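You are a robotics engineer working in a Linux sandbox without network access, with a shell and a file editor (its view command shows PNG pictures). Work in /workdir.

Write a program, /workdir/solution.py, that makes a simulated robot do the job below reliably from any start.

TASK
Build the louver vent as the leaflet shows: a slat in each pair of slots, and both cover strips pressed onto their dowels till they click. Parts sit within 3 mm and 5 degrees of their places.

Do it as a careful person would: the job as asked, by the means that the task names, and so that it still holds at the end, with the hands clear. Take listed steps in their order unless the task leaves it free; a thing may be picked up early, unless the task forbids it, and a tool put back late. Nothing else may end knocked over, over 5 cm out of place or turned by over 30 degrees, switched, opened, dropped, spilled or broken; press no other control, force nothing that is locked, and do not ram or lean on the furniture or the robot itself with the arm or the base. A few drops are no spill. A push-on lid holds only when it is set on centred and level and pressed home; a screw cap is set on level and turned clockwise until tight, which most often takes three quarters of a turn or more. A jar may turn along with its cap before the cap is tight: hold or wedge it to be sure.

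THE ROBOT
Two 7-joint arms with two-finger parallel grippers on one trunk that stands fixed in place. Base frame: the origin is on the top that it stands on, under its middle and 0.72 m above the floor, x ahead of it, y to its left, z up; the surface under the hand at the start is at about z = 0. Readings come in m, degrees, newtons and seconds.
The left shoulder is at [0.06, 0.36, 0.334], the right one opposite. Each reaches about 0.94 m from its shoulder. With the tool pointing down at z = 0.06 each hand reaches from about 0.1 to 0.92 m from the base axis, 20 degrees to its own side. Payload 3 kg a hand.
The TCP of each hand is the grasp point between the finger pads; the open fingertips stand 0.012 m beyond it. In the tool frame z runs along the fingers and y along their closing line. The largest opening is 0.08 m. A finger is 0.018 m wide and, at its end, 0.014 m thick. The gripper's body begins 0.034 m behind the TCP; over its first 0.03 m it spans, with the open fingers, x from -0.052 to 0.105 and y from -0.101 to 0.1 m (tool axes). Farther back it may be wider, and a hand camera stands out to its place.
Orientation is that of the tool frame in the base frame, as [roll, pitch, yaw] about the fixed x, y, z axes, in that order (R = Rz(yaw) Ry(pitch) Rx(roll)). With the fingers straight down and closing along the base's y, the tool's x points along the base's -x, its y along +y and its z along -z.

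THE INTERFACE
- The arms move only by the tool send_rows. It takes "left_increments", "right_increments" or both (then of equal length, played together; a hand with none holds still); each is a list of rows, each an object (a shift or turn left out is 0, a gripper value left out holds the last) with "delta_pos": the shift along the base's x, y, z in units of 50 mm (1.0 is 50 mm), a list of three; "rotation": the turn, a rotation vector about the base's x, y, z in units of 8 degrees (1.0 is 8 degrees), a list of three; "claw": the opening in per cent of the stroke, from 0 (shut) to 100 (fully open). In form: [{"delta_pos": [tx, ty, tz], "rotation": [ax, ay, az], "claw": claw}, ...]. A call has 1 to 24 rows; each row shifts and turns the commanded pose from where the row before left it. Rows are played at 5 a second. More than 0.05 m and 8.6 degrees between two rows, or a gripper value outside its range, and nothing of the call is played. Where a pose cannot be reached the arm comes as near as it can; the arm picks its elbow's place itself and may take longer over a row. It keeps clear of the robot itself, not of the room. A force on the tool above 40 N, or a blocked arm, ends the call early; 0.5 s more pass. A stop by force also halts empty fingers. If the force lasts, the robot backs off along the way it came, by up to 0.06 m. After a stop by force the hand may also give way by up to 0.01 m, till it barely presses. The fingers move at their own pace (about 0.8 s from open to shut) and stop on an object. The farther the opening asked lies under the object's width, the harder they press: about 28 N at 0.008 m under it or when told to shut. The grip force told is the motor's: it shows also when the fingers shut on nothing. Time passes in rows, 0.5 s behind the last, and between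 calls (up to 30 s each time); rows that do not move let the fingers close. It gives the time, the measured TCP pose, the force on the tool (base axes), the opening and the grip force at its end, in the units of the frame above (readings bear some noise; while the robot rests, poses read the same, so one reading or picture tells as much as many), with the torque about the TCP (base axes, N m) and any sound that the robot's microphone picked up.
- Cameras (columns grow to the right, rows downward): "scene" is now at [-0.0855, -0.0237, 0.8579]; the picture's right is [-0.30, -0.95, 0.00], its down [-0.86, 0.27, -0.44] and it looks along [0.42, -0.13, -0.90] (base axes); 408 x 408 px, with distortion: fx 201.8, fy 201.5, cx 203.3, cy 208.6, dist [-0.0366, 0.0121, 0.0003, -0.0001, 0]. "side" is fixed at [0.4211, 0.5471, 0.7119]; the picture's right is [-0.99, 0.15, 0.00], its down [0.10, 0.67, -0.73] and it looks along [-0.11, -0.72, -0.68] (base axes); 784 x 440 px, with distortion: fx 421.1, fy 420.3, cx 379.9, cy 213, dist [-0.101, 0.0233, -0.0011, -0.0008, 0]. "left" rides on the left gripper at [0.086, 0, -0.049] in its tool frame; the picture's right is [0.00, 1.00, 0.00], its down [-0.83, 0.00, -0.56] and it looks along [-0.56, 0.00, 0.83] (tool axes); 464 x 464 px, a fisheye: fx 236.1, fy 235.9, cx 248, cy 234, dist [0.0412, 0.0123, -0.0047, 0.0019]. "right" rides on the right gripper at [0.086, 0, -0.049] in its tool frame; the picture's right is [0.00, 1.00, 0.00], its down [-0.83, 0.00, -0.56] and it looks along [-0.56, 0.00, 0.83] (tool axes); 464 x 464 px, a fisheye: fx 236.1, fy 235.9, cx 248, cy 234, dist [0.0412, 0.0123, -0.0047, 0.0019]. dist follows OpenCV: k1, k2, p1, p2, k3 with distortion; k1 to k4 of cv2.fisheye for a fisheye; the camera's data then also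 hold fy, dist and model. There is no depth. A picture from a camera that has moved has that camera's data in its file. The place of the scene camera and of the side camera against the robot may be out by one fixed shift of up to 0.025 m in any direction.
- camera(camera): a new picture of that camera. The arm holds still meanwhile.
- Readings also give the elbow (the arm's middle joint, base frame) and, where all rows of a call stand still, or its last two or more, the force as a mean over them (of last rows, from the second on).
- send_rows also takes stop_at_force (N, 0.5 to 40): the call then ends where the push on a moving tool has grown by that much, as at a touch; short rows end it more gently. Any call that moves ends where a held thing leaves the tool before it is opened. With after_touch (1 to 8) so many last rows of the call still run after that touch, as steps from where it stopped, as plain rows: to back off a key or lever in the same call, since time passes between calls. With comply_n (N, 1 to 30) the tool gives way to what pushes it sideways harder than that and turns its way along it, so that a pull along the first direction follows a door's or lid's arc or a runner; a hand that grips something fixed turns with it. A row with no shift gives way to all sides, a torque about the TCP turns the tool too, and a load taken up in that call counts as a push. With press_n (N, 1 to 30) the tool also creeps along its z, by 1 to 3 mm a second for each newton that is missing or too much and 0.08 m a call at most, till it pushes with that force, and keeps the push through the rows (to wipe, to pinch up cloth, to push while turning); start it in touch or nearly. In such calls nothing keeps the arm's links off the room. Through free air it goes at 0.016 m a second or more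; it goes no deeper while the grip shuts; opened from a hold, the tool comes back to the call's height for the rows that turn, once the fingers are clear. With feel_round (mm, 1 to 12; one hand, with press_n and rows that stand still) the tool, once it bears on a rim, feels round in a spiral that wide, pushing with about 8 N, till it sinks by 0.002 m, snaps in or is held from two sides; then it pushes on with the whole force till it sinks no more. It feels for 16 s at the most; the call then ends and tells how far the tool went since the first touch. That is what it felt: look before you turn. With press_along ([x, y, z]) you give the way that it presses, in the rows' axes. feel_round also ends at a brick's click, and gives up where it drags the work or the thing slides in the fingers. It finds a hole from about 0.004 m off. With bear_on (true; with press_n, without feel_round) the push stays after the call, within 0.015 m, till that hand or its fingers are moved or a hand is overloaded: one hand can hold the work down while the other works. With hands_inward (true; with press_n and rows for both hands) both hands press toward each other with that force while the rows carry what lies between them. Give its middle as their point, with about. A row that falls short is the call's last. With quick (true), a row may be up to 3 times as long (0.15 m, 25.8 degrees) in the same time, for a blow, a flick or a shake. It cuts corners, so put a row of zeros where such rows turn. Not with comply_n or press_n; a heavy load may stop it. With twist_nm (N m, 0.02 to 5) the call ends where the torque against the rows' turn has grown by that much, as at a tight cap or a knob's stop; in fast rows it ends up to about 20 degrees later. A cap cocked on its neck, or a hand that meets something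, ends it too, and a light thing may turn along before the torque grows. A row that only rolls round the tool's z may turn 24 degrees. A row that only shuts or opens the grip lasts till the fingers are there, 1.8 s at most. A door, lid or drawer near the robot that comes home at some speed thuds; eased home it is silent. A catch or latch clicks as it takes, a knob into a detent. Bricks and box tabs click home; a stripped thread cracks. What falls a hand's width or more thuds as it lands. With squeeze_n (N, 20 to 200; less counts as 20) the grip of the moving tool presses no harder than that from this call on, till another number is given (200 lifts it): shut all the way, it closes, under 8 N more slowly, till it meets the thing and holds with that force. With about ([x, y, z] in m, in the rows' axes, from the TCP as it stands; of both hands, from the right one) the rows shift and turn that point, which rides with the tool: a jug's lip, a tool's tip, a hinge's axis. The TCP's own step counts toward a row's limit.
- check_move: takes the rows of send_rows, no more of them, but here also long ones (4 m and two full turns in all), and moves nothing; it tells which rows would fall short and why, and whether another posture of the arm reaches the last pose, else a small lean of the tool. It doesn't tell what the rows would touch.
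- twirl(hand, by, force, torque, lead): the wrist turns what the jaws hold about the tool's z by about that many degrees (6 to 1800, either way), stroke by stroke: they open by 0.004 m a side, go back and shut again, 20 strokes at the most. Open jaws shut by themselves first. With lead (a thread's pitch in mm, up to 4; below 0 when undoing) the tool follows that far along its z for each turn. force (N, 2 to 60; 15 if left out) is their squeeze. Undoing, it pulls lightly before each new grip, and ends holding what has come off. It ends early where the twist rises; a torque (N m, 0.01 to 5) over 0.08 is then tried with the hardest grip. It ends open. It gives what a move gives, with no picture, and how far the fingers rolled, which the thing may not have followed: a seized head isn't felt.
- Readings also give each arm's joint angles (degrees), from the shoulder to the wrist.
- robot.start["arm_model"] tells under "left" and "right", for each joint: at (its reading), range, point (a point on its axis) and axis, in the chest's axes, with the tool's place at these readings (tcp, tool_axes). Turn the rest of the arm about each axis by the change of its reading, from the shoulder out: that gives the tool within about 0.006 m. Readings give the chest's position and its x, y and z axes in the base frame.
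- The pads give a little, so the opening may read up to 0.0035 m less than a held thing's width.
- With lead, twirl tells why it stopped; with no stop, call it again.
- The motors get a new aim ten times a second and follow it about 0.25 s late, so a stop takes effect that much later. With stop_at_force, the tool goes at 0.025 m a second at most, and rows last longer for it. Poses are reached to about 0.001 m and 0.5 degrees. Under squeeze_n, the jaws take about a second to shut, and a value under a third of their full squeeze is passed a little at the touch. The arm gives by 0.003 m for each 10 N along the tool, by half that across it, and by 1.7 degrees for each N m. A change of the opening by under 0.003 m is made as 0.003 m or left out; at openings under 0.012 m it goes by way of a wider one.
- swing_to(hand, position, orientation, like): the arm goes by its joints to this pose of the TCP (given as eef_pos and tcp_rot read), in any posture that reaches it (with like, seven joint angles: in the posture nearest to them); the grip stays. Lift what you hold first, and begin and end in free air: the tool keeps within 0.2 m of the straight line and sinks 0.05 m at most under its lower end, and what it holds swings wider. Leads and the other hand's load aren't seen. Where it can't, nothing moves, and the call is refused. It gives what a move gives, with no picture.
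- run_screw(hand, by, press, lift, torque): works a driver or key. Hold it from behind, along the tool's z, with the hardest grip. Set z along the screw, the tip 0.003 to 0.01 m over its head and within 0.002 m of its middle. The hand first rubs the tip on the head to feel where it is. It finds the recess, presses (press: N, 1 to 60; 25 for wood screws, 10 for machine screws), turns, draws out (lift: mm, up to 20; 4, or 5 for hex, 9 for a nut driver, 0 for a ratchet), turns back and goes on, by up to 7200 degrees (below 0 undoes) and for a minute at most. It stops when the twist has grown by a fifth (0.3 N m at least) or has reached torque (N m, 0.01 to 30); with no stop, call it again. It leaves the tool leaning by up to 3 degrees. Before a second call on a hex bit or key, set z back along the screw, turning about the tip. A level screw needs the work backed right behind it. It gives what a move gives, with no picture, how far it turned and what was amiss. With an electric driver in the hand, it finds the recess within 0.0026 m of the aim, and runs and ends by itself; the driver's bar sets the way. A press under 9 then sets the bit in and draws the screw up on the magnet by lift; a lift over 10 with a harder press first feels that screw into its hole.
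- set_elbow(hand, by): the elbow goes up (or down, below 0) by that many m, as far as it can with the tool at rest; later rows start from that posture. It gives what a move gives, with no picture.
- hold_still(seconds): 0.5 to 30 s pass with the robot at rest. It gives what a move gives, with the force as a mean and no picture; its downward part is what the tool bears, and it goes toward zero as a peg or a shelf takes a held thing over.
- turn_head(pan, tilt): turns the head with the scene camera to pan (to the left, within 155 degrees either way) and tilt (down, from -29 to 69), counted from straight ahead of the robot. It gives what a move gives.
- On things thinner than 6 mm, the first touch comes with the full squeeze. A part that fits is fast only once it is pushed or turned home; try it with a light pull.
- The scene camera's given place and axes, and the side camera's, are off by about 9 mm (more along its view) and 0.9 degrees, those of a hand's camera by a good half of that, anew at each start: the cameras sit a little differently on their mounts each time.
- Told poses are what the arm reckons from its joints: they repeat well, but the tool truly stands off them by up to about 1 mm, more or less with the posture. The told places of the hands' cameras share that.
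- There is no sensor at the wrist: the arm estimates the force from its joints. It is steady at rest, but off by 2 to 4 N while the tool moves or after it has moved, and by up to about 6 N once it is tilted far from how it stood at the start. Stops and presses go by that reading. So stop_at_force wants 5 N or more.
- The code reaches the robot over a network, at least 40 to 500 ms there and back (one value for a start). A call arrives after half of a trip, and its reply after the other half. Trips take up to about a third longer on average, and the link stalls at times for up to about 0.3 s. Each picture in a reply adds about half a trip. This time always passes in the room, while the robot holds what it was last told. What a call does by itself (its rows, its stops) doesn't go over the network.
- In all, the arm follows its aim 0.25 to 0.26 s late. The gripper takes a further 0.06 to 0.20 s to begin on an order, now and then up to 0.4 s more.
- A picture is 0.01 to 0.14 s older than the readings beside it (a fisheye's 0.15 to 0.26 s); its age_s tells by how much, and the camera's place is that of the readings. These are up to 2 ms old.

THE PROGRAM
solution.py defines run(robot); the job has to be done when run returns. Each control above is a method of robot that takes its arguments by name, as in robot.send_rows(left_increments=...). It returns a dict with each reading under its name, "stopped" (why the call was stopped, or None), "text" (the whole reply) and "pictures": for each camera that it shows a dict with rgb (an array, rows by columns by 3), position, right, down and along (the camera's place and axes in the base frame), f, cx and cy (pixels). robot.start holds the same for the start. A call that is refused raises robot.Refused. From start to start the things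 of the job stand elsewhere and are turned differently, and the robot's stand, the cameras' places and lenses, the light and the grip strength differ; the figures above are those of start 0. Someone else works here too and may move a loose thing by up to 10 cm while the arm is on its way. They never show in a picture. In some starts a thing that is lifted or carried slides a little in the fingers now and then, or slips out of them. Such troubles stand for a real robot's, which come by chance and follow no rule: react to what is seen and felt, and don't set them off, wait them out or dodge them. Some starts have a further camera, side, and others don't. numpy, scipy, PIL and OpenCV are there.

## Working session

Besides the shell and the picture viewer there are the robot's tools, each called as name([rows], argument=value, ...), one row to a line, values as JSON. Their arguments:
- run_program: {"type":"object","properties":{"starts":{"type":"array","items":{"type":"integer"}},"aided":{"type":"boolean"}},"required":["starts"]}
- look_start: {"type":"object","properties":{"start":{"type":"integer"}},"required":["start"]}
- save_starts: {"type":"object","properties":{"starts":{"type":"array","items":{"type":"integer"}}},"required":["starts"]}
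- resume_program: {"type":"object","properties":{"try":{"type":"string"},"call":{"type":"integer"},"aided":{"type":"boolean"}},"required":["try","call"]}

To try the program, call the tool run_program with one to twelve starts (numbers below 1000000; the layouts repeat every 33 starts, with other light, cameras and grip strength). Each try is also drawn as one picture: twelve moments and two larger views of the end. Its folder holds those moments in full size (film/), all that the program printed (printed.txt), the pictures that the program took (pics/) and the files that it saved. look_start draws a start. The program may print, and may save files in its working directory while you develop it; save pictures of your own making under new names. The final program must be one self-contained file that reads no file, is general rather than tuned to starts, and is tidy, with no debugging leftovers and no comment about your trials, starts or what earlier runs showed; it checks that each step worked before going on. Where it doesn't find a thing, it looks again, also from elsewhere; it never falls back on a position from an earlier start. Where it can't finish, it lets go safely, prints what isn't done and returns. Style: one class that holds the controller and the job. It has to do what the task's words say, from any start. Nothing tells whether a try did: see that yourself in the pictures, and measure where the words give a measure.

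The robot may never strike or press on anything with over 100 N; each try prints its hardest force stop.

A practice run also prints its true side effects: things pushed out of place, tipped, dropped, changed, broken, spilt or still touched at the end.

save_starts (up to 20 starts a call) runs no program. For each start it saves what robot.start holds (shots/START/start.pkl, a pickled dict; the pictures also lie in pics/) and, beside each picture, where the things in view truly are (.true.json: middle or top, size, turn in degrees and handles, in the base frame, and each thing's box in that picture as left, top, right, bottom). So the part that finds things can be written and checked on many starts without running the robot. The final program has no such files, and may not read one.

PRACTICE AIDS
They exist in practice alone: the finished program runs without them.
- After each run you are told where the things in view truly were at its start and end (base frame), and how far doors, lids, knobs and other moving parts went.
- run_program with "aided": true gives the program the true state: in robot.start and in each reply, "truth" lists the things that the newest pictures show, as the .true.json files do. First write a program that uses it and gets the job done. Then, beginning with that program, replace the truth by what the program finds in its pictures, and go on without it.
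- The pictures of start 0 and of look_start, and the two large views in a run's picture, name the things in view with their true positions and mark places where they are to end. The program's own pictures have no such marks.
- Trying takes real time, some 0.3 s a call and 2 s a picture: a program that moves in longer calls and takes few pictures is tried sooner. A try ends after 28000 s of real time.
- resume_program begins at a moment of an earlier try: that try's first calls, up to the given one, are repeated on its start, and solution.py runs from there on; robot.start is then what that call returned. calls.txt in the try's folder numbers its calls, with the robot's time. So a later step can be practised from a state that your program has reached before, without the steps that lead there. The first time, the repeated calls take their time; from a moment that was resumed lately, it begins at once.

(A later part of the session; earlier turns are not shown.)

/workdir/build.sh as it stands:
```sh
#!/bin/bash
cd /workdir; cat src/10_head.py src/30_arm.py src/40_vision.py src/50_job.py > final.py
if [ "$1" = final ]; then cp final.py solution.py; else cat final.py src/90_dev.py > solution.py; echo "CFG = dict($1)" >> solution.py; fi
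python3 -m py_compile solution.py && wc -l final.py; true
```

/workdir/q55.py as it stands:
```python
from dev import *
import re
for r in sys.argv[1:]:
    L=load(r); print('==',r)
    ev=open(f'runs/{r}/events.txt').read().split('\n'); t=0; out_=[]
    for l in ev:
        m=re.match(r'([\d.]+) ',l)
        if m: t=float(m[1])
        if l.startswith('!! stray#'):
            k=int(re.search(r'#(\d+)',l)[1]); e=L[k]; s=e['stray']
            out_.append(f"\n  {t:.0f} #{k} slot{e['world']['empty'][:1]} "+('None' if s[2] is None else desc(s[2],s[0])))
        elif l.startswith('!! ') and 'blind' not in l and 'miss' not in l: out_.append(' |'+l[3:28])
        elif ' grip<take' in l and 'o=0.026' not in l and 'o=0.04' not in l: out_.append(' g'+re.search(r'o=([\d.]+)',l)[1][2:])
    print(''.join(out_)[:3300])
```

```bash
cd /workdir && sed -n 252,505p src/50_job.py
```

```text
        """The frame's pose in a close view; if it is not there, what was known of its place is dropped."""
        known = self.frames.get(view.hand, self.frame)
        for cover in self.covers:
            self.hide_part(view, cover, STRIP)
        fit = self.fit([view], self.frame_edges(), PALE, known, (0.0015, 0.0015, 0.001, 0.25, 0.25, 0.3))
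        if fit.met < 0.15:
            self.frames = {}
            return None
        return fit.pose if fit.met > 0.4 else known

    def hide_part(self, view, pose, size):
        cuts = np.linspace(-size[0] / 2, size[0] / 2, 13)
        for ends in zip(cuts, cuts[1:]):
            self.hide(view, carry(pose, list(itertools.product(ends, (-size[1] / 2, size[1] / 2), (0, size[2])))))

    def present(self, plan, stage):
        """Shows the held part at stage(grip) until a picture confirms how it is held; gives that picture."""
        for _ in range(4):
            view = self.holds(plan.hand, plan.size) and self.look(plan.hand)
            if not self.holds(plan.hand, plan.size):
                break
            fit, before = self.measure_held(view, plan.size, plan.grip), plan.grip
            if fit.met > 0.35:
                plan.grip = inv(view.tool) @ fit.pose
                distance, rotation = apart(plan.grip, before)
                if distance < 0.006 and rotation < 3:
                    self.hide_part(view, fit.pose, plan.size)
                    return view
            aside = shift(0, *self.chance.uniform(-0.003, 0, 2))
            self.move(plan.hand, stage(plan.grip) @ aside @ inv(plan.grip), step=0.01)
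        return None

    def shelves(self, size, grip):
        """Where a held part can be put down on the frame: a strip along its middle, a slat on the near rail."""
        place = shift(*-0.0875 * (size != STRIP) * self.away()) @ raised(self.frame, FRAME_TOP + size[2])
        roll = math.degrees(math.atan2(-grip[1, 2], grip[1, 1]))
        return [place @ turn("z", flip) @ DOWN @ turn("x", roll) for flip in (0, 180)]

    def lay_down(self, plan):
        """Puts a part that is still held down to be taken anew, and notes where to look for it."""
        hand, tool = plan.hand, inv(plan.grip)
        if self.opening(hand) > 0.003:
            places = self.shelves(plan.size, plan.grip) if plan.groove is None else [plan.groove]
            costs = [self.strain(hand, place @ tool) + apart(place @ tool, self.aim[hand])[1] / 150 for place in places]
            if self.bring(plan, raised(places[np.argmin(costs)], 0.035)):
                self.settle(hand, self.aim[hand])
        if self.opening(hand) > 0.003:
            self.move(hand, at_height(self.aim[hand], FINGERTIP), step=0.004, stop_at_force=7)
            self.grip(hand, OPENING[plan.size])
        self.lost = self.tool(hand) @ plan.grip

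    # ---------------------------------------------------------------- a part that has got away

    def look_round(self, centre, spots=((0, 0, 0.22), (0, 0.11, 0.16), (-0.09, 0, 0.16), (0, -0.11, 0.16))):
        """Pictures of a place from spots over it; by default from above and from three sides."""
        ahead, views = shift(*centre[:2]) @ turn("z", heading(self.away())), []
        beyond = max((centre - self.frame[:3, 3]) @ self.away(), 0)
        poses = [ahead @ shift(0.06 - beyond + x, y, z) @ DOWN @ turn("y", 20) for x, y, z in spots]
        hand = min(self.frames, key=lambda h: sum(min(self.strain(h, pose), 3) for pose in poses) + (h in self.parked))
        self.withdraw(hand)
        self.grip(hand, 0.08)
        for pose in poses:
            if self.strain(hand, pose) < math.inf and self.travel(hand, pose):
                views.append(self.look(hand))
        return views

    @staticmethod
    def as_flat(slat):
        """The pose of a slat by one of its faces instead of by its upper edge."""
        return slat @ shift(0, SLAT[1] / 2, SLAT[2] / 2) @ turn("x", 90)

    @staticmethod
    def as_upright(flat):
        """The pose of a leaning or standing slat by its upper edge instead of by one of its faces."""
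        return flat @ shift(z=FLAT[2] / 2) @ turn("x", math.copysign(90, flat[2, 1])) @ shift(z=-SLAT[2] / 2)

    @staticmethod
    def coincide(size, a, b, reach):
        """Whether two poses of a lying part are parallel and within a reach along its length, width and height."""
        offset = inv(a @ shift(z=size[2] / 2)) @ b @ shift(z=size[2] / 2)
        return (np.abs(offset[:3, 3]) < reach).all() and abs(offset[0, 0]) > 0.99

    def berths(self):
        """The empty slots and grooves that a slat may fall into."""
        grooves = [groove for groove in self.grooves if all(apart(groove, slat)[0] > 0.02 for slat in self.slats)]
        return [self.home(self.frame, slot) for slot in self.empty] + grooves

    def berth_of(self, flat):
        """The index of the berth that a slat at this pose stands in, or None."""
        for index, berth in enumerate(map(self.as_flat, self.berths())):
            reach = (0.006, 0.009, 0.004) if index < len(self.empty) else (0.02, 0.009, 0.009)
            if self.coincide(FLAT, berth, flat, reach) and abs(berth[:3, 2] @ flat[:3, 2]) > 0.95:
                return index
        return None

    def accounted_for(self, size, pose):
        """Whether a part at this pose is one that waits where it is known to or is in its place already."""
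        if size == STRIP:
            return any(self.coincide(STRIP, strip, pose, (0.06, 0.012, 0.008)) for strip in self.covers + self.strips)
        slats = map(self.as_flat, self.slats + self.slats_in())
        return any(self.coincide(FLAT, slat, pose, (0.04, 0.013, 0.011)) for slat in slats)

    def plausibility(self, size, pose):
        """0 for a part that would pass through other things at this pose, less than 1 if nothing known bears it."""
        core = block(pose @ shift(z=size[2] / 2), (size[0], size[1] - size[2], 0))
        gaps = np.min([(np.abs(carry(inv(box @ shift(z=extent[2] / 2)), core)) - np.divide(extent, 2)).max(axis=1)
                       for box, extent in self.solids()], axis=0)
        if np.mean(gaps < -0.001) > 0.095:
            return 0
        return 1 if min(gaps.min(), core[:, 2].min()) < size[2] / 2 + 0.006 else 0.7

    @staticmethod
    def levelled(size, pose):
        """A pose that is nearly flat on the bench or on the frame, made exactly so."""
        middle = pose @ shift(z=size[2] / 2)
        for floor in (0, FRAME_TOP):
            if abs(middle[2, 3] - floor - size[2] / 2) < 0.003 and pose[2, 2] < -0.97 and abs(pose[2, 0]) < 0.05:
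                return level(middle, floor + size[2]) @ OVER
        return pose

    def attempts(self, size, pose):
        return sum(self.coincide(size, tried, pose, (0.01, 0.01, 0.01)) for tried in self.tried)

    def merit(self, size, likeness, pose):
        """How far a pose is believed to be that of the missing part."""
        if size == FLAT and self.berth_of(pose) is not None:
            return likeness * 1.25
        if self.accounted_for(size, pose) or not self.in_sight(pose):
            return 0
        return likeness * self.plausibility(size, pose) - 0.05 * self.attempts(size, pose)

    def guesses(self, views, size, expected):
        """Rough poses that a stray part may have: lying at some height, or for a slat standing or in a berth."""
        (x, y, _), angles, poses = expected[:3, 3], range(0, 180, 3), [expected]
        score = functools.partial(self.lying_score, size)
        for view, z in itertools.product(views[::2], (0.008, 0.028, 0.048)):
            found = self.search([view], (x, y, z), 0.17, 0.002, angles, score, 0.1, (0.85 * size[0], 0.008))
            poses += [place @ DOWN for place in found[:5]]
        if size == FLAT:
            for z in (SLAT[2], SLAT_TOP, FRAME_TOP + SLAT[2]):
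                found = self.search(views[:1], (x, y, z), 0.12, 0.0015, angles, self.slat_score, 0.42, (0.13, 0.012))
                standing = [self.as_flat(place @ DOWN) for place in found]
                poses += [pose for pose in standing if not self.accounted_for(FLAT, pose)][:2]
            poses += [self.as_flat(berth) for berth in self.berths() if apart(berth, expected)[0] < 0.22]
        return poses

    def strips_by_holes(self, views):
        """Strips that lie along the frame, where their edges hardly show against the rails."""
        top, angles = carry(self.frame, (0, 0, FRAME_TOP + STRIP[2])), heading(self.frame[:, 0]) + np.arange(-9, 9, 0.6)
        found = self.search(views, top, 0.12, 0.0013, angles, self.holes_score, 1.3, (0.3, 0.03))
        return [place @ DOWN for place in found]

    def find_stray(self, size, expected):
        """The pose of a slat or strip that lies astray near an expected one, or None."""
        views = self.look_round(expected[:3, 3])
        if len(views) > 1:
            fits = [self.climb(views, size, guess) for guess in self.guesses(views, size, expected)]
            fits += [(0.5, strip) for strip in self.strips_by_holes(views)] if size == STRIP else []
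            merit, pose = max(((self.merit(size, *fit), fit[1]) for fit in fits), key=lambda item: item[0])
            if merit > 0.25:
                return self.levelled(size, pose)
        self.searched.append(expected)
        return None

    def suspect_place(self, size):
        """The likeliest place on the whole bench for a missing part, among those not searched yet."""
        score = functools.partial(self.lying_score, size)
        for place in self.search(self.survey(), (*MIDDLE, 0.02), 0.7, 0.005, range(0, 180, 5), score, 0.05, (0.1, 0.1)):
            fresh = all(np.linalg.norm((place - other)[:2, 3]) > 0.06 for other in self.searched)
            if fresh and self.in_sight(place) and self.inland(place) > 0:
                return place @ DOWN
        raise RuntimeError("a part is missing")

    def drag(self, size, pose):
        """Draws a hemmed-in part into the open under the shut fingertips; gives its new pose."""
        spot, room = level(pose, pose[2, 3]) @ DOWN, (size[0] / 2 + 0.003, size[1] / 2 + 0.02)
        points = self.obstacles(spot, self.solids())
        points = points[points[:, 2] > 0.003]
        robot = np.array([(0, 0), *(arm.shoulder[:2] for arm in self.arm.values())])

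        def crowding(way):
            local = [np.abs(carry(inv(shift(*share * way) @ spot), points)[:, :2]) for share in (0.3, 0.6, 1)]
            nearness = np.sum(np.linalg.norm(robot - (spot[:3, 3] + way)[:2], axis=1) ** -2)
            return nearness + sum((near < room).all(axis=1).sum() for near in local)

        way = min((carry(turn("z", angle), 0.045 * spot[:3, 1]) for angle in range(0, 360, 30)), key=crowding)
        plan = self.choose([spot], SPOT, lambda *_: [(0, shift(*way) @ spot @ turn("z", flip)) for flip in (0, 180)])
        if plan is None:
            return pose
        self.barred.append((plan.hand, plan.grasp))
        self.grip(plan.hand, 0)
        if self.travel(plan.hand, raised(plan.grasp, 0.02)):
            self.move(plan.hand, raised(plan.grasp, -0.01), step=0.003, stop_at_force=6)
            self.bear(plan.hand, self.rows(spot, [shift(*way) @ spot], 0.004, 1), 6)
            self.lift_off(plan.hand)
        return shift(*way) @ pose

    def fetch_or_drag(self, size, part, plan, locate=None):
        """Picks a lying part up, or drags it if there is no plan or two have failed; tells whether it is held."""
        feasible = plan and self.attempts(size, part) % 3 < 2
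        self.tried.append(part)
        if feasible and self.fetch(plan, locate):
            return True
        self.lost = part if feasible else self.drag(size, part)
        return False

    def by_faces(self, flat):
        """A plan to take a steep slat by its faces, with a shallow grip that may right it somewhat, or None."""
        slat = self.as_upright(flat)
        tilt = math.degrees(math.atan2(slat[2, 1], -slat[2, 2]))
        for most in (5, 15, 25, 45) if abs(tilt) < 52 else ():
            righted = slat @ shift(z=0.008) @ turn("x", np.clip(tilt, -most, most)) @ shift(z=-0.008)
            if plan := self.choose([righted @ shift(z=-0.004)], SLAT, self.slat_places):
                plan.grip = plan.grip @ shift(z=0.004)
                return plan
        return None

    @staticmethod
    def can_offer(grip):
        """Whether a flat slat is held squarely and near the camera's end, which leaves room for the other hand."""
        return grip[0, 3] < -0.04 and grip[1, 1] > 0.99 and grip[0, 0] > 0.99

    def flat_places(self, grip, _):
        """A flat slat can be laid on the frame for a better grip, which is spared if the other hand can take it."""
        return [(2.5 * (not self.can_offer(grip)), shelf) for shelf in self.shelves(FLAT, grip)]

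    def hand_over(self, plan):
        """Passes a slat, held by its edges, to the other hand, which takes it by its faces; gives the new plan."""
        giver, taker, side = plan.hand, self.other(plan.hand), np.sign(self.arm[plan.hand].shoulder[1])
        x, y, _ = self.frame[:3, 3] - 0.03 * self.away()
        meeting = shift(x, np.clip(y, -0.07, 0.07), 0.17) @ turn("z", -15 * side) @ turn("x", -45 * side) @ DOWN
        if not self.can_offer(plan.grip) or not self.bring(plan, meeting) or not self.present(plan, lambda _: meeting):
            return None
        slat, grip = self.as_upright(self.tool(giver) @ plan.grip), GRIPS[SLAT][3][1]
        down, grasp = slat[:3, 2], slat @ inv(grip)
        self.grip(taker, OPENING[SLAT])
        if self.swing(taker, shift(*-0.11 * down) @ grasp):
            if self.move(taker, shift(*-0.03 * down) @ grasp) and self.move(taker, grasp, step=0.005, stop_at_force=8):
                self.grip(taker, 0)
            if self.holds(taker, SLAT):
                self.grip(giver, 0.056)
                self.move(giver, self.aim[giver] @ shift(z=-0.03), self.aim[giver] @ shift(z=-0.11))
                places = self.slat_places(grip)
                _, place = min(places, key=lambda item: item[0] + self.strain(taker, item[1] @ inv(grip)))
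                self.travel(taker, at_height(place @ inv(grip), 0.15))
                return SimpleNamespace(hand=taker, size=SLAT, grip=grip, place=place, groove=None)
            self.grip(taker, OPENING[SLAT])
            self.move(taker, shift(*-0.11 * down) @ grasp)
        self.travel(giver, at_height(plan.place @ inv(plan.grip), 0.15))
        return None

    def recover_slat(self):
        """Picks up the slat that got away, or brings it nearer to that; gives the plan for it, or None."""
        flat, self.lost = self.find_stray(FLAT, self.lost), None
```

```bash
cd /workdir && cat src/90_dev.py; python3 q55.py 046_start100 046_start103 046_start111 | cut -c1-1800
```

```text
# ======================= DEV ONLY =======================
def run(robot):
    import pickle, traceback, sys, random
    log, events, trail, flags = [], [], [], []
    rnd = random.Random(str(robot.start['left_eef_pos']) + str(robot.start['chest position']) + str(CFG.get('seed')))
    class Dev(LouverJob):
        fuse = None; drops = 0; offset = 0
        def look(self, hand):
            self.send(hand, [{}])
            r = self.robot.camera(camera=hand)
            tag = sys._getframe(1).f_code.co_name
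            tag = sys._getframe(2).f_code.co_name if tag == '<listcomp>' else tag
            log.append(dict(tag=tag, hand=hand, pic=r['pictures'][hand], tool=self.tool(hand), truth=r.get('truth'), opening=self.opening(hand),
                            state={k: v for k, v in self.state.items() if k not in ('pictures', 'truth', 'arm_model')}, mount=self.mount[hand].copy(),
                            frame=self.frames.get(hand), fits=[],
                            world={k: list(getattr(self, k)) for k in ('empty', 'slats', 'strips', 'grooves', 'covers')}, lost=self.lost))
            events.append(f"{self.state['clock']:.1f} look#{len(log)-1} {tag} {hand}")
            return self.develop(hand, r['pictures'][hand], self.tool(hand), self.opening(hand))
        def fit(self, views, edges, channel, pose, doubt, mount_doubt=(0, 0)):
            f = super().fit(views, edges, channel, pose, doubt, mount_doubt)
            log[-1]['fits'].append((edges.astype(np.float32), pose, f.pose, f.met))
            d = inv(pose) @ f.pose
            if len(log[-1]['fits']) < 4: events.append(f"      fit n={len(edges)} met={f.met:.2f} {np.round(d[:3,3]*1e3,1)} {np.round(Rotation.from_matrix(d[:3,:3]).as_rotvec(degrees=True),1)}")
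            return f
        def note(self, r):
            super().note(r)
            fr = sys._getframe(1); names = []
            while fr and len(names) < 4:
                if fr.f_code.co_name not in ('send', 'note', 'wrapped') and fr.f_code.co_name not in names: names.append(fr.f_code.co_name)
                fr = fr.f_back
            extra = [l[:200] for l in r['text'].split('\n') if l.startswith(('heard', 'stopped')) or 'felt' in l or 'first touch' in l or 'short' in l or 'out of reach' in l]
            h = self.last
            events.append(f"{r['clock']:.1f} {'<'.join(names[:3])} {h[0]} {np.round(np.array(r[h+'_eef_pos'])*1e3,1).tolist()} {r[h+'_tcp_rot']} F={r[h+'_contact_force']} o={r[h+'_opening']} q={np.round(r[h+'_joint angles']).astype(int).tolist()} {extra or ''}")
            if 'left the tool' in str(r['stopped']): flag('SLIP')
            if 'passed its limit' in str(r['stopped']): flag('HIT ' + '<'.join(names[:3]))
            if r.get('truth'): trail.append((r['clock'], r['truth']))
        def send(self, hand, rows, **o):
            self.last = hand
            if self.state['clock'] > CFG.get('limit', 1500): CFG['limit'] = 1e9; raise RuntimeError('time')
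            if self.fuse is not None and any('delta_pos' in r for r in rows):
                if len(rows) > self.fuse:
                    rows = [dict(r) for r in rows[:self.fuse + 3]]; rows[self.fuse]['claw'] = (self.opening(hand) + 0.02) / 0.0008
                    self.fuse = None; self.drops += 1
                    super().send(hand, rows, **o); events.append('!! forced drop')
                    super().send(hand, [{}, {}, {'claw': 0}]); self.state['stopped'] = 'forced'
                    return
                self.fuse -= len(rows)
            super().send(hand, rows, **o)
        def swing(self, hand, pose):
            self.last = hand; refusal.clear(); ok = super().swing(hand, pose)
            if not ok: flag(f"swing failed {hand} {np.round(pose[:3,3],3)}"); events.append(f'!! {refusal}')
            return ok
        def insert_slat(self, plan):
            fresh = plan.groove is not None
            if fresh and rnd.random() < CFG.get('slat', 0): self.fuse = rnd.randrange(0, CFG.get('span', 22))
            self.offset = rnd.choice((-1, 1)) * rnd.uniform(*CFG.get('off', (0.004, 0.004))) if fresh and rnd.random() < CFG.get('miss', 0) else 0
            self.blind = bool(self.offset) and rnd.random() < CFG.get('blind', 0)
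            if self.blind: events.append('!! blind')
            try: return super().insert_slat(plan)
            finally: self.fuse = None; self.blind = False
        blind = False
        def force(self, hand): return super().force(hand) * (not self.blind)
        def measure_frame(self, view):
            f = super().measure_frame(view); off, self.offset = self.offset, 0
            if f is None: flag('frame lost'); return None
            if np.ndim(off) == 0: off = shift(y=off)
            if np.abs(off - np.eye(4)).max() > 0: events.append(f'!! forced miss {off[:2, 3] * 1e3} {heading(off[:, 0]):.2f}')
            return f @ off
        def set_strip(self, plan, rail):
            if rnd.random() < CFG.get('strip', 0): self.fuse = rnd.randrange(0, 20)
            if CFG.get('smiss'): a = rnd.uniform(0, 6.28); self.offset = shift(0.002 * math.cos(a), 0.002 * math.sin(a)) @ turn('z', rnd.uniform(-.5, .5))
            try: return super().set_strip(plan, rail)
            finally: self.fuse = None
        def climb(self, views, size, pose):
            r = super().climb(views, size, pose); log[-1].setdefault('climbs', []).append((pose, *r)); return r
        def find_stray(self, size, centre):
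            p = super().find_stray(size, centre); log[-1]['stray'] = (size, centre, p)
            flag(f"stray#{len(log)-1}" + (' none' if p is None else ''), p is None); return p
        def drag(self, size, pose): flag('drag'); return super().drag(size, pose)
    def flag(text, show=True):
        events.append('!! ' + text)
        if show: flags.append(f"{job.state['clock']:.0f}s {text}")
    def watch(name, bad):
        f = getattr(Dev, name)
        def wrapped(self, *a, **k):
            r = f(self, *a, **k)
            if bad(r): flag(name + ' x')
            return r
        setattr(Dev, name, wrapped)
    for name in ('take', 'insert_slat', 'slat_is_home', 'press_strip', 'travel', 'sweep'): watch(name, lambda r: not r)
    for name in ('locate_slat', 'locate_strip', 'hand_over'): watch(name, lambda r: r is None)
    class Spy:
        def __getattr__(self, name):
            f = getattr(robot, name)
            if name not in ('swing_to', 'send_rows'): return f
            def call(**k):
                try: return f(**k)
                except robot.Refused as e:
                    refusal.append(str(e)[:300])
                    if name == 'send_rows': flag('REFUSED ' + str(e)[:100])
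                    raise
            return call
    refusal = []
    if 'parent' in CFG:
        import base64
        snap = pickle.loads(base64.b64decode(SNAP)); start = robot.start
        Dev.read_arm = lambda self, h: SimpleNamespace(**snap['arm'][h]); Dev.read_mount = lambda self, h: snap['mount'][h]
        job = Dev(Spy()); job.__dict__.update({k: v for k, v in snap.items() if k not in ('arm', 'state')})
        CFG['limit'] += start['clock']; job.last = 'left'
        for name in ('survey', 'outline_bench', 'list_slats', 'list_strips'):
            setattr(job, name, lambda *a, name=name: delattr(job, name))
        if not job.empty: job.build_slats = lambda: None
    else: job = Dev(Spy())
    if CFG.get('skip'):
        job.empty = []; job.build_slats = lambda: None
    try: job.run()
    except Exception: traceback.print_exc(file=sys.stdout)
    if log: log[0]['start'] = robot.start; log[0]['trail'] = trail; log[0]['parent'] = CFG.get('parent')
    pickle.dump(log, open('log.pkl', 'wb')); open('events.txt', 'w').write('\n'.join(events) + '\n')
    print('empty', job.empty, 'covers', len(job.covers), 'forced', job.drops, '; '.join(flags[:8]))
== 046_start100
 g0053 |slat_is_home x
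  117 #18 slot[0] [443.2,-48.1,31.7] yaw9.7 pitch14.7 roll-40.9 |take x
  163 #22 slot[0] [442.8,-48.1,32.0] yaw9.8 pitch14.8 roll-40.7 |take x
  214 #26 slot[0] [442.7,-48.0,32.4] yaw9.8 pitch15.0 roll-39.8 |drag
  261 #30 slot[0] [443.3,-48.1,32.0] yaw10.0 pitch15.1 roll-38.2 |take x
  314 #34 slot[0] [442.7,-48.1,31.8] yaw10.0 pitch14.8 roll-40.4 |take x
  357 #38 slot[0] [425.0,-50.8,37.8] yaw9.9 pitch13.3 roll-43.8 |take x
  404 #42 slot[0] [442.8,-48.1,32.5] yaw9.7 pitch14.7 roll-40.9 |drag
  451 #46 slot[0] None g0053 |insert_slat x
  536 #56 slot[0] [436.0,-13.2,23.4] yaw15.1 pitch13.3 roll3.3 |take x
  588 #60 slot[0] [435.7,-12.3,22.9] yaw15.4 pitch13.3 roll3.3 |take x
  637 #64 slot[0] [435.5,-12.5,23.0] yaw15.6 pitch13.5 roll5.0 |drag
  690 #68 slot[0] [437.3,-0.6,22.9] yaw12.7 pitch14.0 roll-0.8 g0374 |insert_slat x |sweep x
  786 #74 slot[0] [444.0,-60.7,31.9] yaw20.1 pitch14.3 roll-33.5 g034 |SLIP |take x
  840 #78 slot[0] [440.3,-60.6,32.8] yaw21.3 pitch14.2 roll-38.1 |take x
  888 #82 slot[0] [440.9,-60.7,32.0] yaw21.3 pitch14.4 roll-37.4 |drag
  936 #86 slot[0] [440.8,-60.1,32.4] yaw21.6 pitch14.8 roll-37.3 |take x
  989 #90 slot[0] [440.2,-60.1,32.7] yaw22.0 pitch14.3 roll-37.0 |take x
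  1043 #94 slot[0] [440.3,-60.1,31.8] yaw21.4 pitch14.1 roll-37.1 |drag
  1096 #98 slot[0] [440.6,-59.6,32.1] yaw22.0 pitch14.5 roll-36.4 g0363 |hand_over x |HIT move<lay_down<recover
  1155 #102 slot[0] [292.4,65.2,3.0] yaw88.7 pitch0.0 roll0.0 |drag
  1196 #106 slot[0] [358.3,69.6,39.0] yaw-88.6 pitch0.0 roll0.0 g0378 g0053 g0053 |slat_is_home x
  1361 #119 slot[2] [443.7,7.0,32.1] yaw10.0 pitch14.8 roll-40.4 g0065 g0053 |slat_is_home x
  1466 #128 slot[3] [443.6,35.9,31.7] yaw9.4 pitch14.7 roll-40.6 g0067 g0053 g0055 |insert_slat x
  1622 #139 slot[5] [466.9,416.9,33.6] yaw1.7 pitch0.3 roll-86.2 g0053 g0053 g0053 |slat_is_home x
  1795 #156 slot[7] [446.7,136.9,44.0] yaw-0.5 pitch5.5 roll47.0 g0065 |insert_slat x
  1864 #161 slot[7] [357.4,71.8,54.8] yaw-89.7 pitch-0.2 roll-89.7 g0053
  1998 #179 slot[8] [435.5,66.0,52.7] yaw0.4 pitch11.8 roll14.3 g0 |take x
  2041 #183 slot[8] [268.7,84.2,11.0] yaw88.6 pitch-0.1 roll43.5 |take x
== 046_start103
 g0055 |slat_is_home x
  122 #18 slot[0] [444.6,-109.2,43.8] yaw-1.1 pitch5.8 roll47.3 g0 g0253 |take x
  167 #22 slot[0] [447.3,-97.9,32.4] yaw-10.1 pitch14.6 roll40.3 |take x
  216 #26 slot[0] [447.4,-97.9,32.5] yaw-10.2 pitch14.5 roll41.5 |take x
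  262 #30 slot[0] [447.7,-98.4,33.0] yaw-10.6 pitch14.9 roll41.9 |drag
  300 #34 slot[0] [447.5,-98.3,32.7] yaw-10.3 pitch14.6 roll40.2 |take x
  345 #38 slot[0] [447.4,-97.1,32.5] yaw-10.2 pitch14.5 roll41.6 |take x
  395 #42 slot[0] None g0055 |insert_slat x
  495 #52 slot[0] [332.5,-296.6,30.7] yaw-25.2 pitch-0.3 roll-83.9 g0055 |insert_slat x |swing failed right [ 0.39 |['it found no way there; 
  587 #62 slot[0] [331.5,-296.1,32.2] yaw-26.0 pitch0.6 roll-81.3 g0055 |insert_slat x
  676 #72 slot[0] [331.2,-296.1,31.0] yaw-25.9 pitch0.6 roll-81.8 g0055 |insert_slat x
  767 #82 slot[0] [330.9,-296.1,31.3] yaw-26.1 pitch0.6 roll-81.4 g0053 |insert_slat x
  834 #87 slot[0] [445.2,-108.8,34.2] yaw-20.0 pitch13.7 roll42.7 g0055 |insert_slat x |sweep x
  892 #91 slot[0] [297.8,34.6,3.0] yaw89.7 pitch0.0 roll0.0 |drag
  935 #95 slot[0] [292.5,50.8,9.2] yaw-88.0 pitch-0.8 roll21.5 |drag
  976 #99 slot[0] [251.4,51.6,17.7] yaw-88.2 pitch1.1 roll0.8 |drag
  1016 #103 slot[0] [206.9,51.5,13.4] yaw88.1 pitch6.6 roll10.2 g0 |take x
  1059 #107 slot[0] [195.0,49.1,11.9] yaw83.4 pitch-0.3 roll-14.8 |take x
  1095 #111 slot[0] [195.9,48.5,11.5] yaw83.7 pitch-0.9 roll5.1 g0 |take x
  1134 #115 slot[0] [180.7,51.1,10.3] yaw81.5 pitch-1.1 roll-16.0 |take x
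  1180 #119 slot[0] [308.0,112.0,35.4] yaw90.0 pitch-0.6 roll64.9 g0 |take x
  1225 #123 slot[0] [180.2,51.5,7.7] yaw81.9 pitch-0.5 roll-16.7 |take x
  1272 #127 slot[0] [307.4,100.7,36.5] yaw87.7 pitch3.9 roll64.0 g0 |take x
  1312 #131 slot[0] [179.8,52.0,9.6] yaw81.6 pitch-0.7 roll-10.2 |drag
  1350 #135 slot[0] [195.0,10.9,9.9] yaw81.9 pitch-0.7 roll-16.7 |take x
  1390 #139 slot[0] [308.4,125.6,31.5] yaw89.8 pitch-0.7 roll60.1 g0 |take x
  1432 #143 slot[0] [195.3,10.9,7.8] yaw82.3 pitch-0.0 roll-15.2 |take x
  1473 #147 slot[0] [306.5,111.4,41.4] yaw88.5 pitch3.9 roll67.5 g0 |take x
  1507 #151 slot[0] [195.4,11.0,7.9] yaw82.3 pitch-0.5 roll-16.0 |drag
  1546 #155 slot[0] [308.4,73.4,27.9] yaw88.7 pitch1.7 roll57.8 g0 |take x
  1582 #159 slot[0] [187.5,-33.4,8.1] yaw81.8 pitch-1.0 roll-15.1 |take x
  1622 #163 slot[0] [307.1,-0.6,29.2] yaw88.4 pitch2.4 roll56.7 g0 |take x
  1660 #167 slot[0] [187.7,-32.9,8.3] yaw81.6 pitch-1.4 roll-15.6 |take x
  1704 #171 slot[0] [213.3,-56.3,3.0] yaw87.7 pitch0.0 roll0.0 |drag |HIT bear<drag<fetch_or_dr
  1748 #175 slot[0] [204.8,-63.0,3.0] yaw86.9 pitch0.0 roll0.0 |drag |HIT bear<drag<fetch_or_dr
== 046_start111
 g0052 |slat_is_home x
  132 #18 slot[0] [392.8,-98.0,31.7] yaw9.9 pitch15.3 roll-38.8 |take x
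  176 #22 slot[0] [393.0,-98.1,32.4] yaw10.0 pitch15.2 roll-39.4 |take x
  225 #26 slot[0] [392.7,-98.0,31.8] yaw10.1 pitch15.4 roll-39.8 |drag
  271 #30 slot[0] [393.0,-98.7,31.2] yaw9.8 pitch14.8 roll-35.3 g0359 |SLIP |take x
  321 #34 slot[0] [386.5,-115.3,36.6] yaw11.8 pitch14.3 roll-65.6 g0052 g0052 g0052 |slat_is_home x
  466 #46 slot[2] [397.8,-41.9,31.6] yaw-9.9 pitch12.3 roll42.7 g0073 |take x
  522 #50 slot[2] [398.6,-47.0,32.2] yaw-15.0 pitch13.5 roll41.3 g0065 |insert_slat x |sweep x
  581 #54 slot[2] [308.2,54.5,54.0] yaw90.0 pitch0.5 roll-89.4 g0052 g0052 g0052 |slat_is_home x
  720 #66 slot[4] [396.3,14.5,32.7] yaw-10.2 pitch15.0 roll41.2 g0065 |insert_slat x |sweep x
  786 #70 slot[4] [307.5,62.6,54.9] yaw90.0 pitch0.7 roll-89.2 g0052 g0052 |slat_is_home x
  896 #79 slot[5] [396.3,42.0,33.0] yaw-11.0 pitch13.9 roll42.0 g0068 |insert_slat x
  951 #83 slot[5] [349.2,110.4,31.4] yaw-44.2 pitch-19.2 roll4.5 g0377 g0052 |slat_is_home x
  1074 #93 slot[6] [396.7,70.8,32.2] yaw-9.6 pitch14.9 roll40.5 g0065 |take x
  1128 #97 slot[6] [402.4,66.6,25.7] yaw-18.9 pitch14.4 roll12.6 g0372 |hand_over x
  1185 #101 slot[6] [307.5,21.0,39.0] yaw89.4 pitch0.0 roll0.0 g0377 g0052 |slat_is_home x
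  1310 #111 slot[7] [393.6,87.8,46.2] yaw-2.1 pitch-3.9 roll47.0 g006 g0052 |slat_is_home x
  1416 #120 slot[8] [398.4,125.8,32.1] yaw-10.1 pitch14.6 roll40.3 g0065 |insert_slat x |SLIP |sweep x
  1468 #124 slot[8] [415.6,97.3,39.0] yaw4.8 pitch0.0 roll0.0 |HIT grip<take<fetch |take x
  1521 #128 slot[8] [416.7,96.2,39.0] yaw4.7 pitch0.0 roll0.0 g0372 g0252 g0252
```

```bash
cd /workdir && ./build.sh 'limit=2400' && grep -n "^CFG" solution.py
```

```text
1472 final.py
1595:CFG = dict(limit=2400)
```

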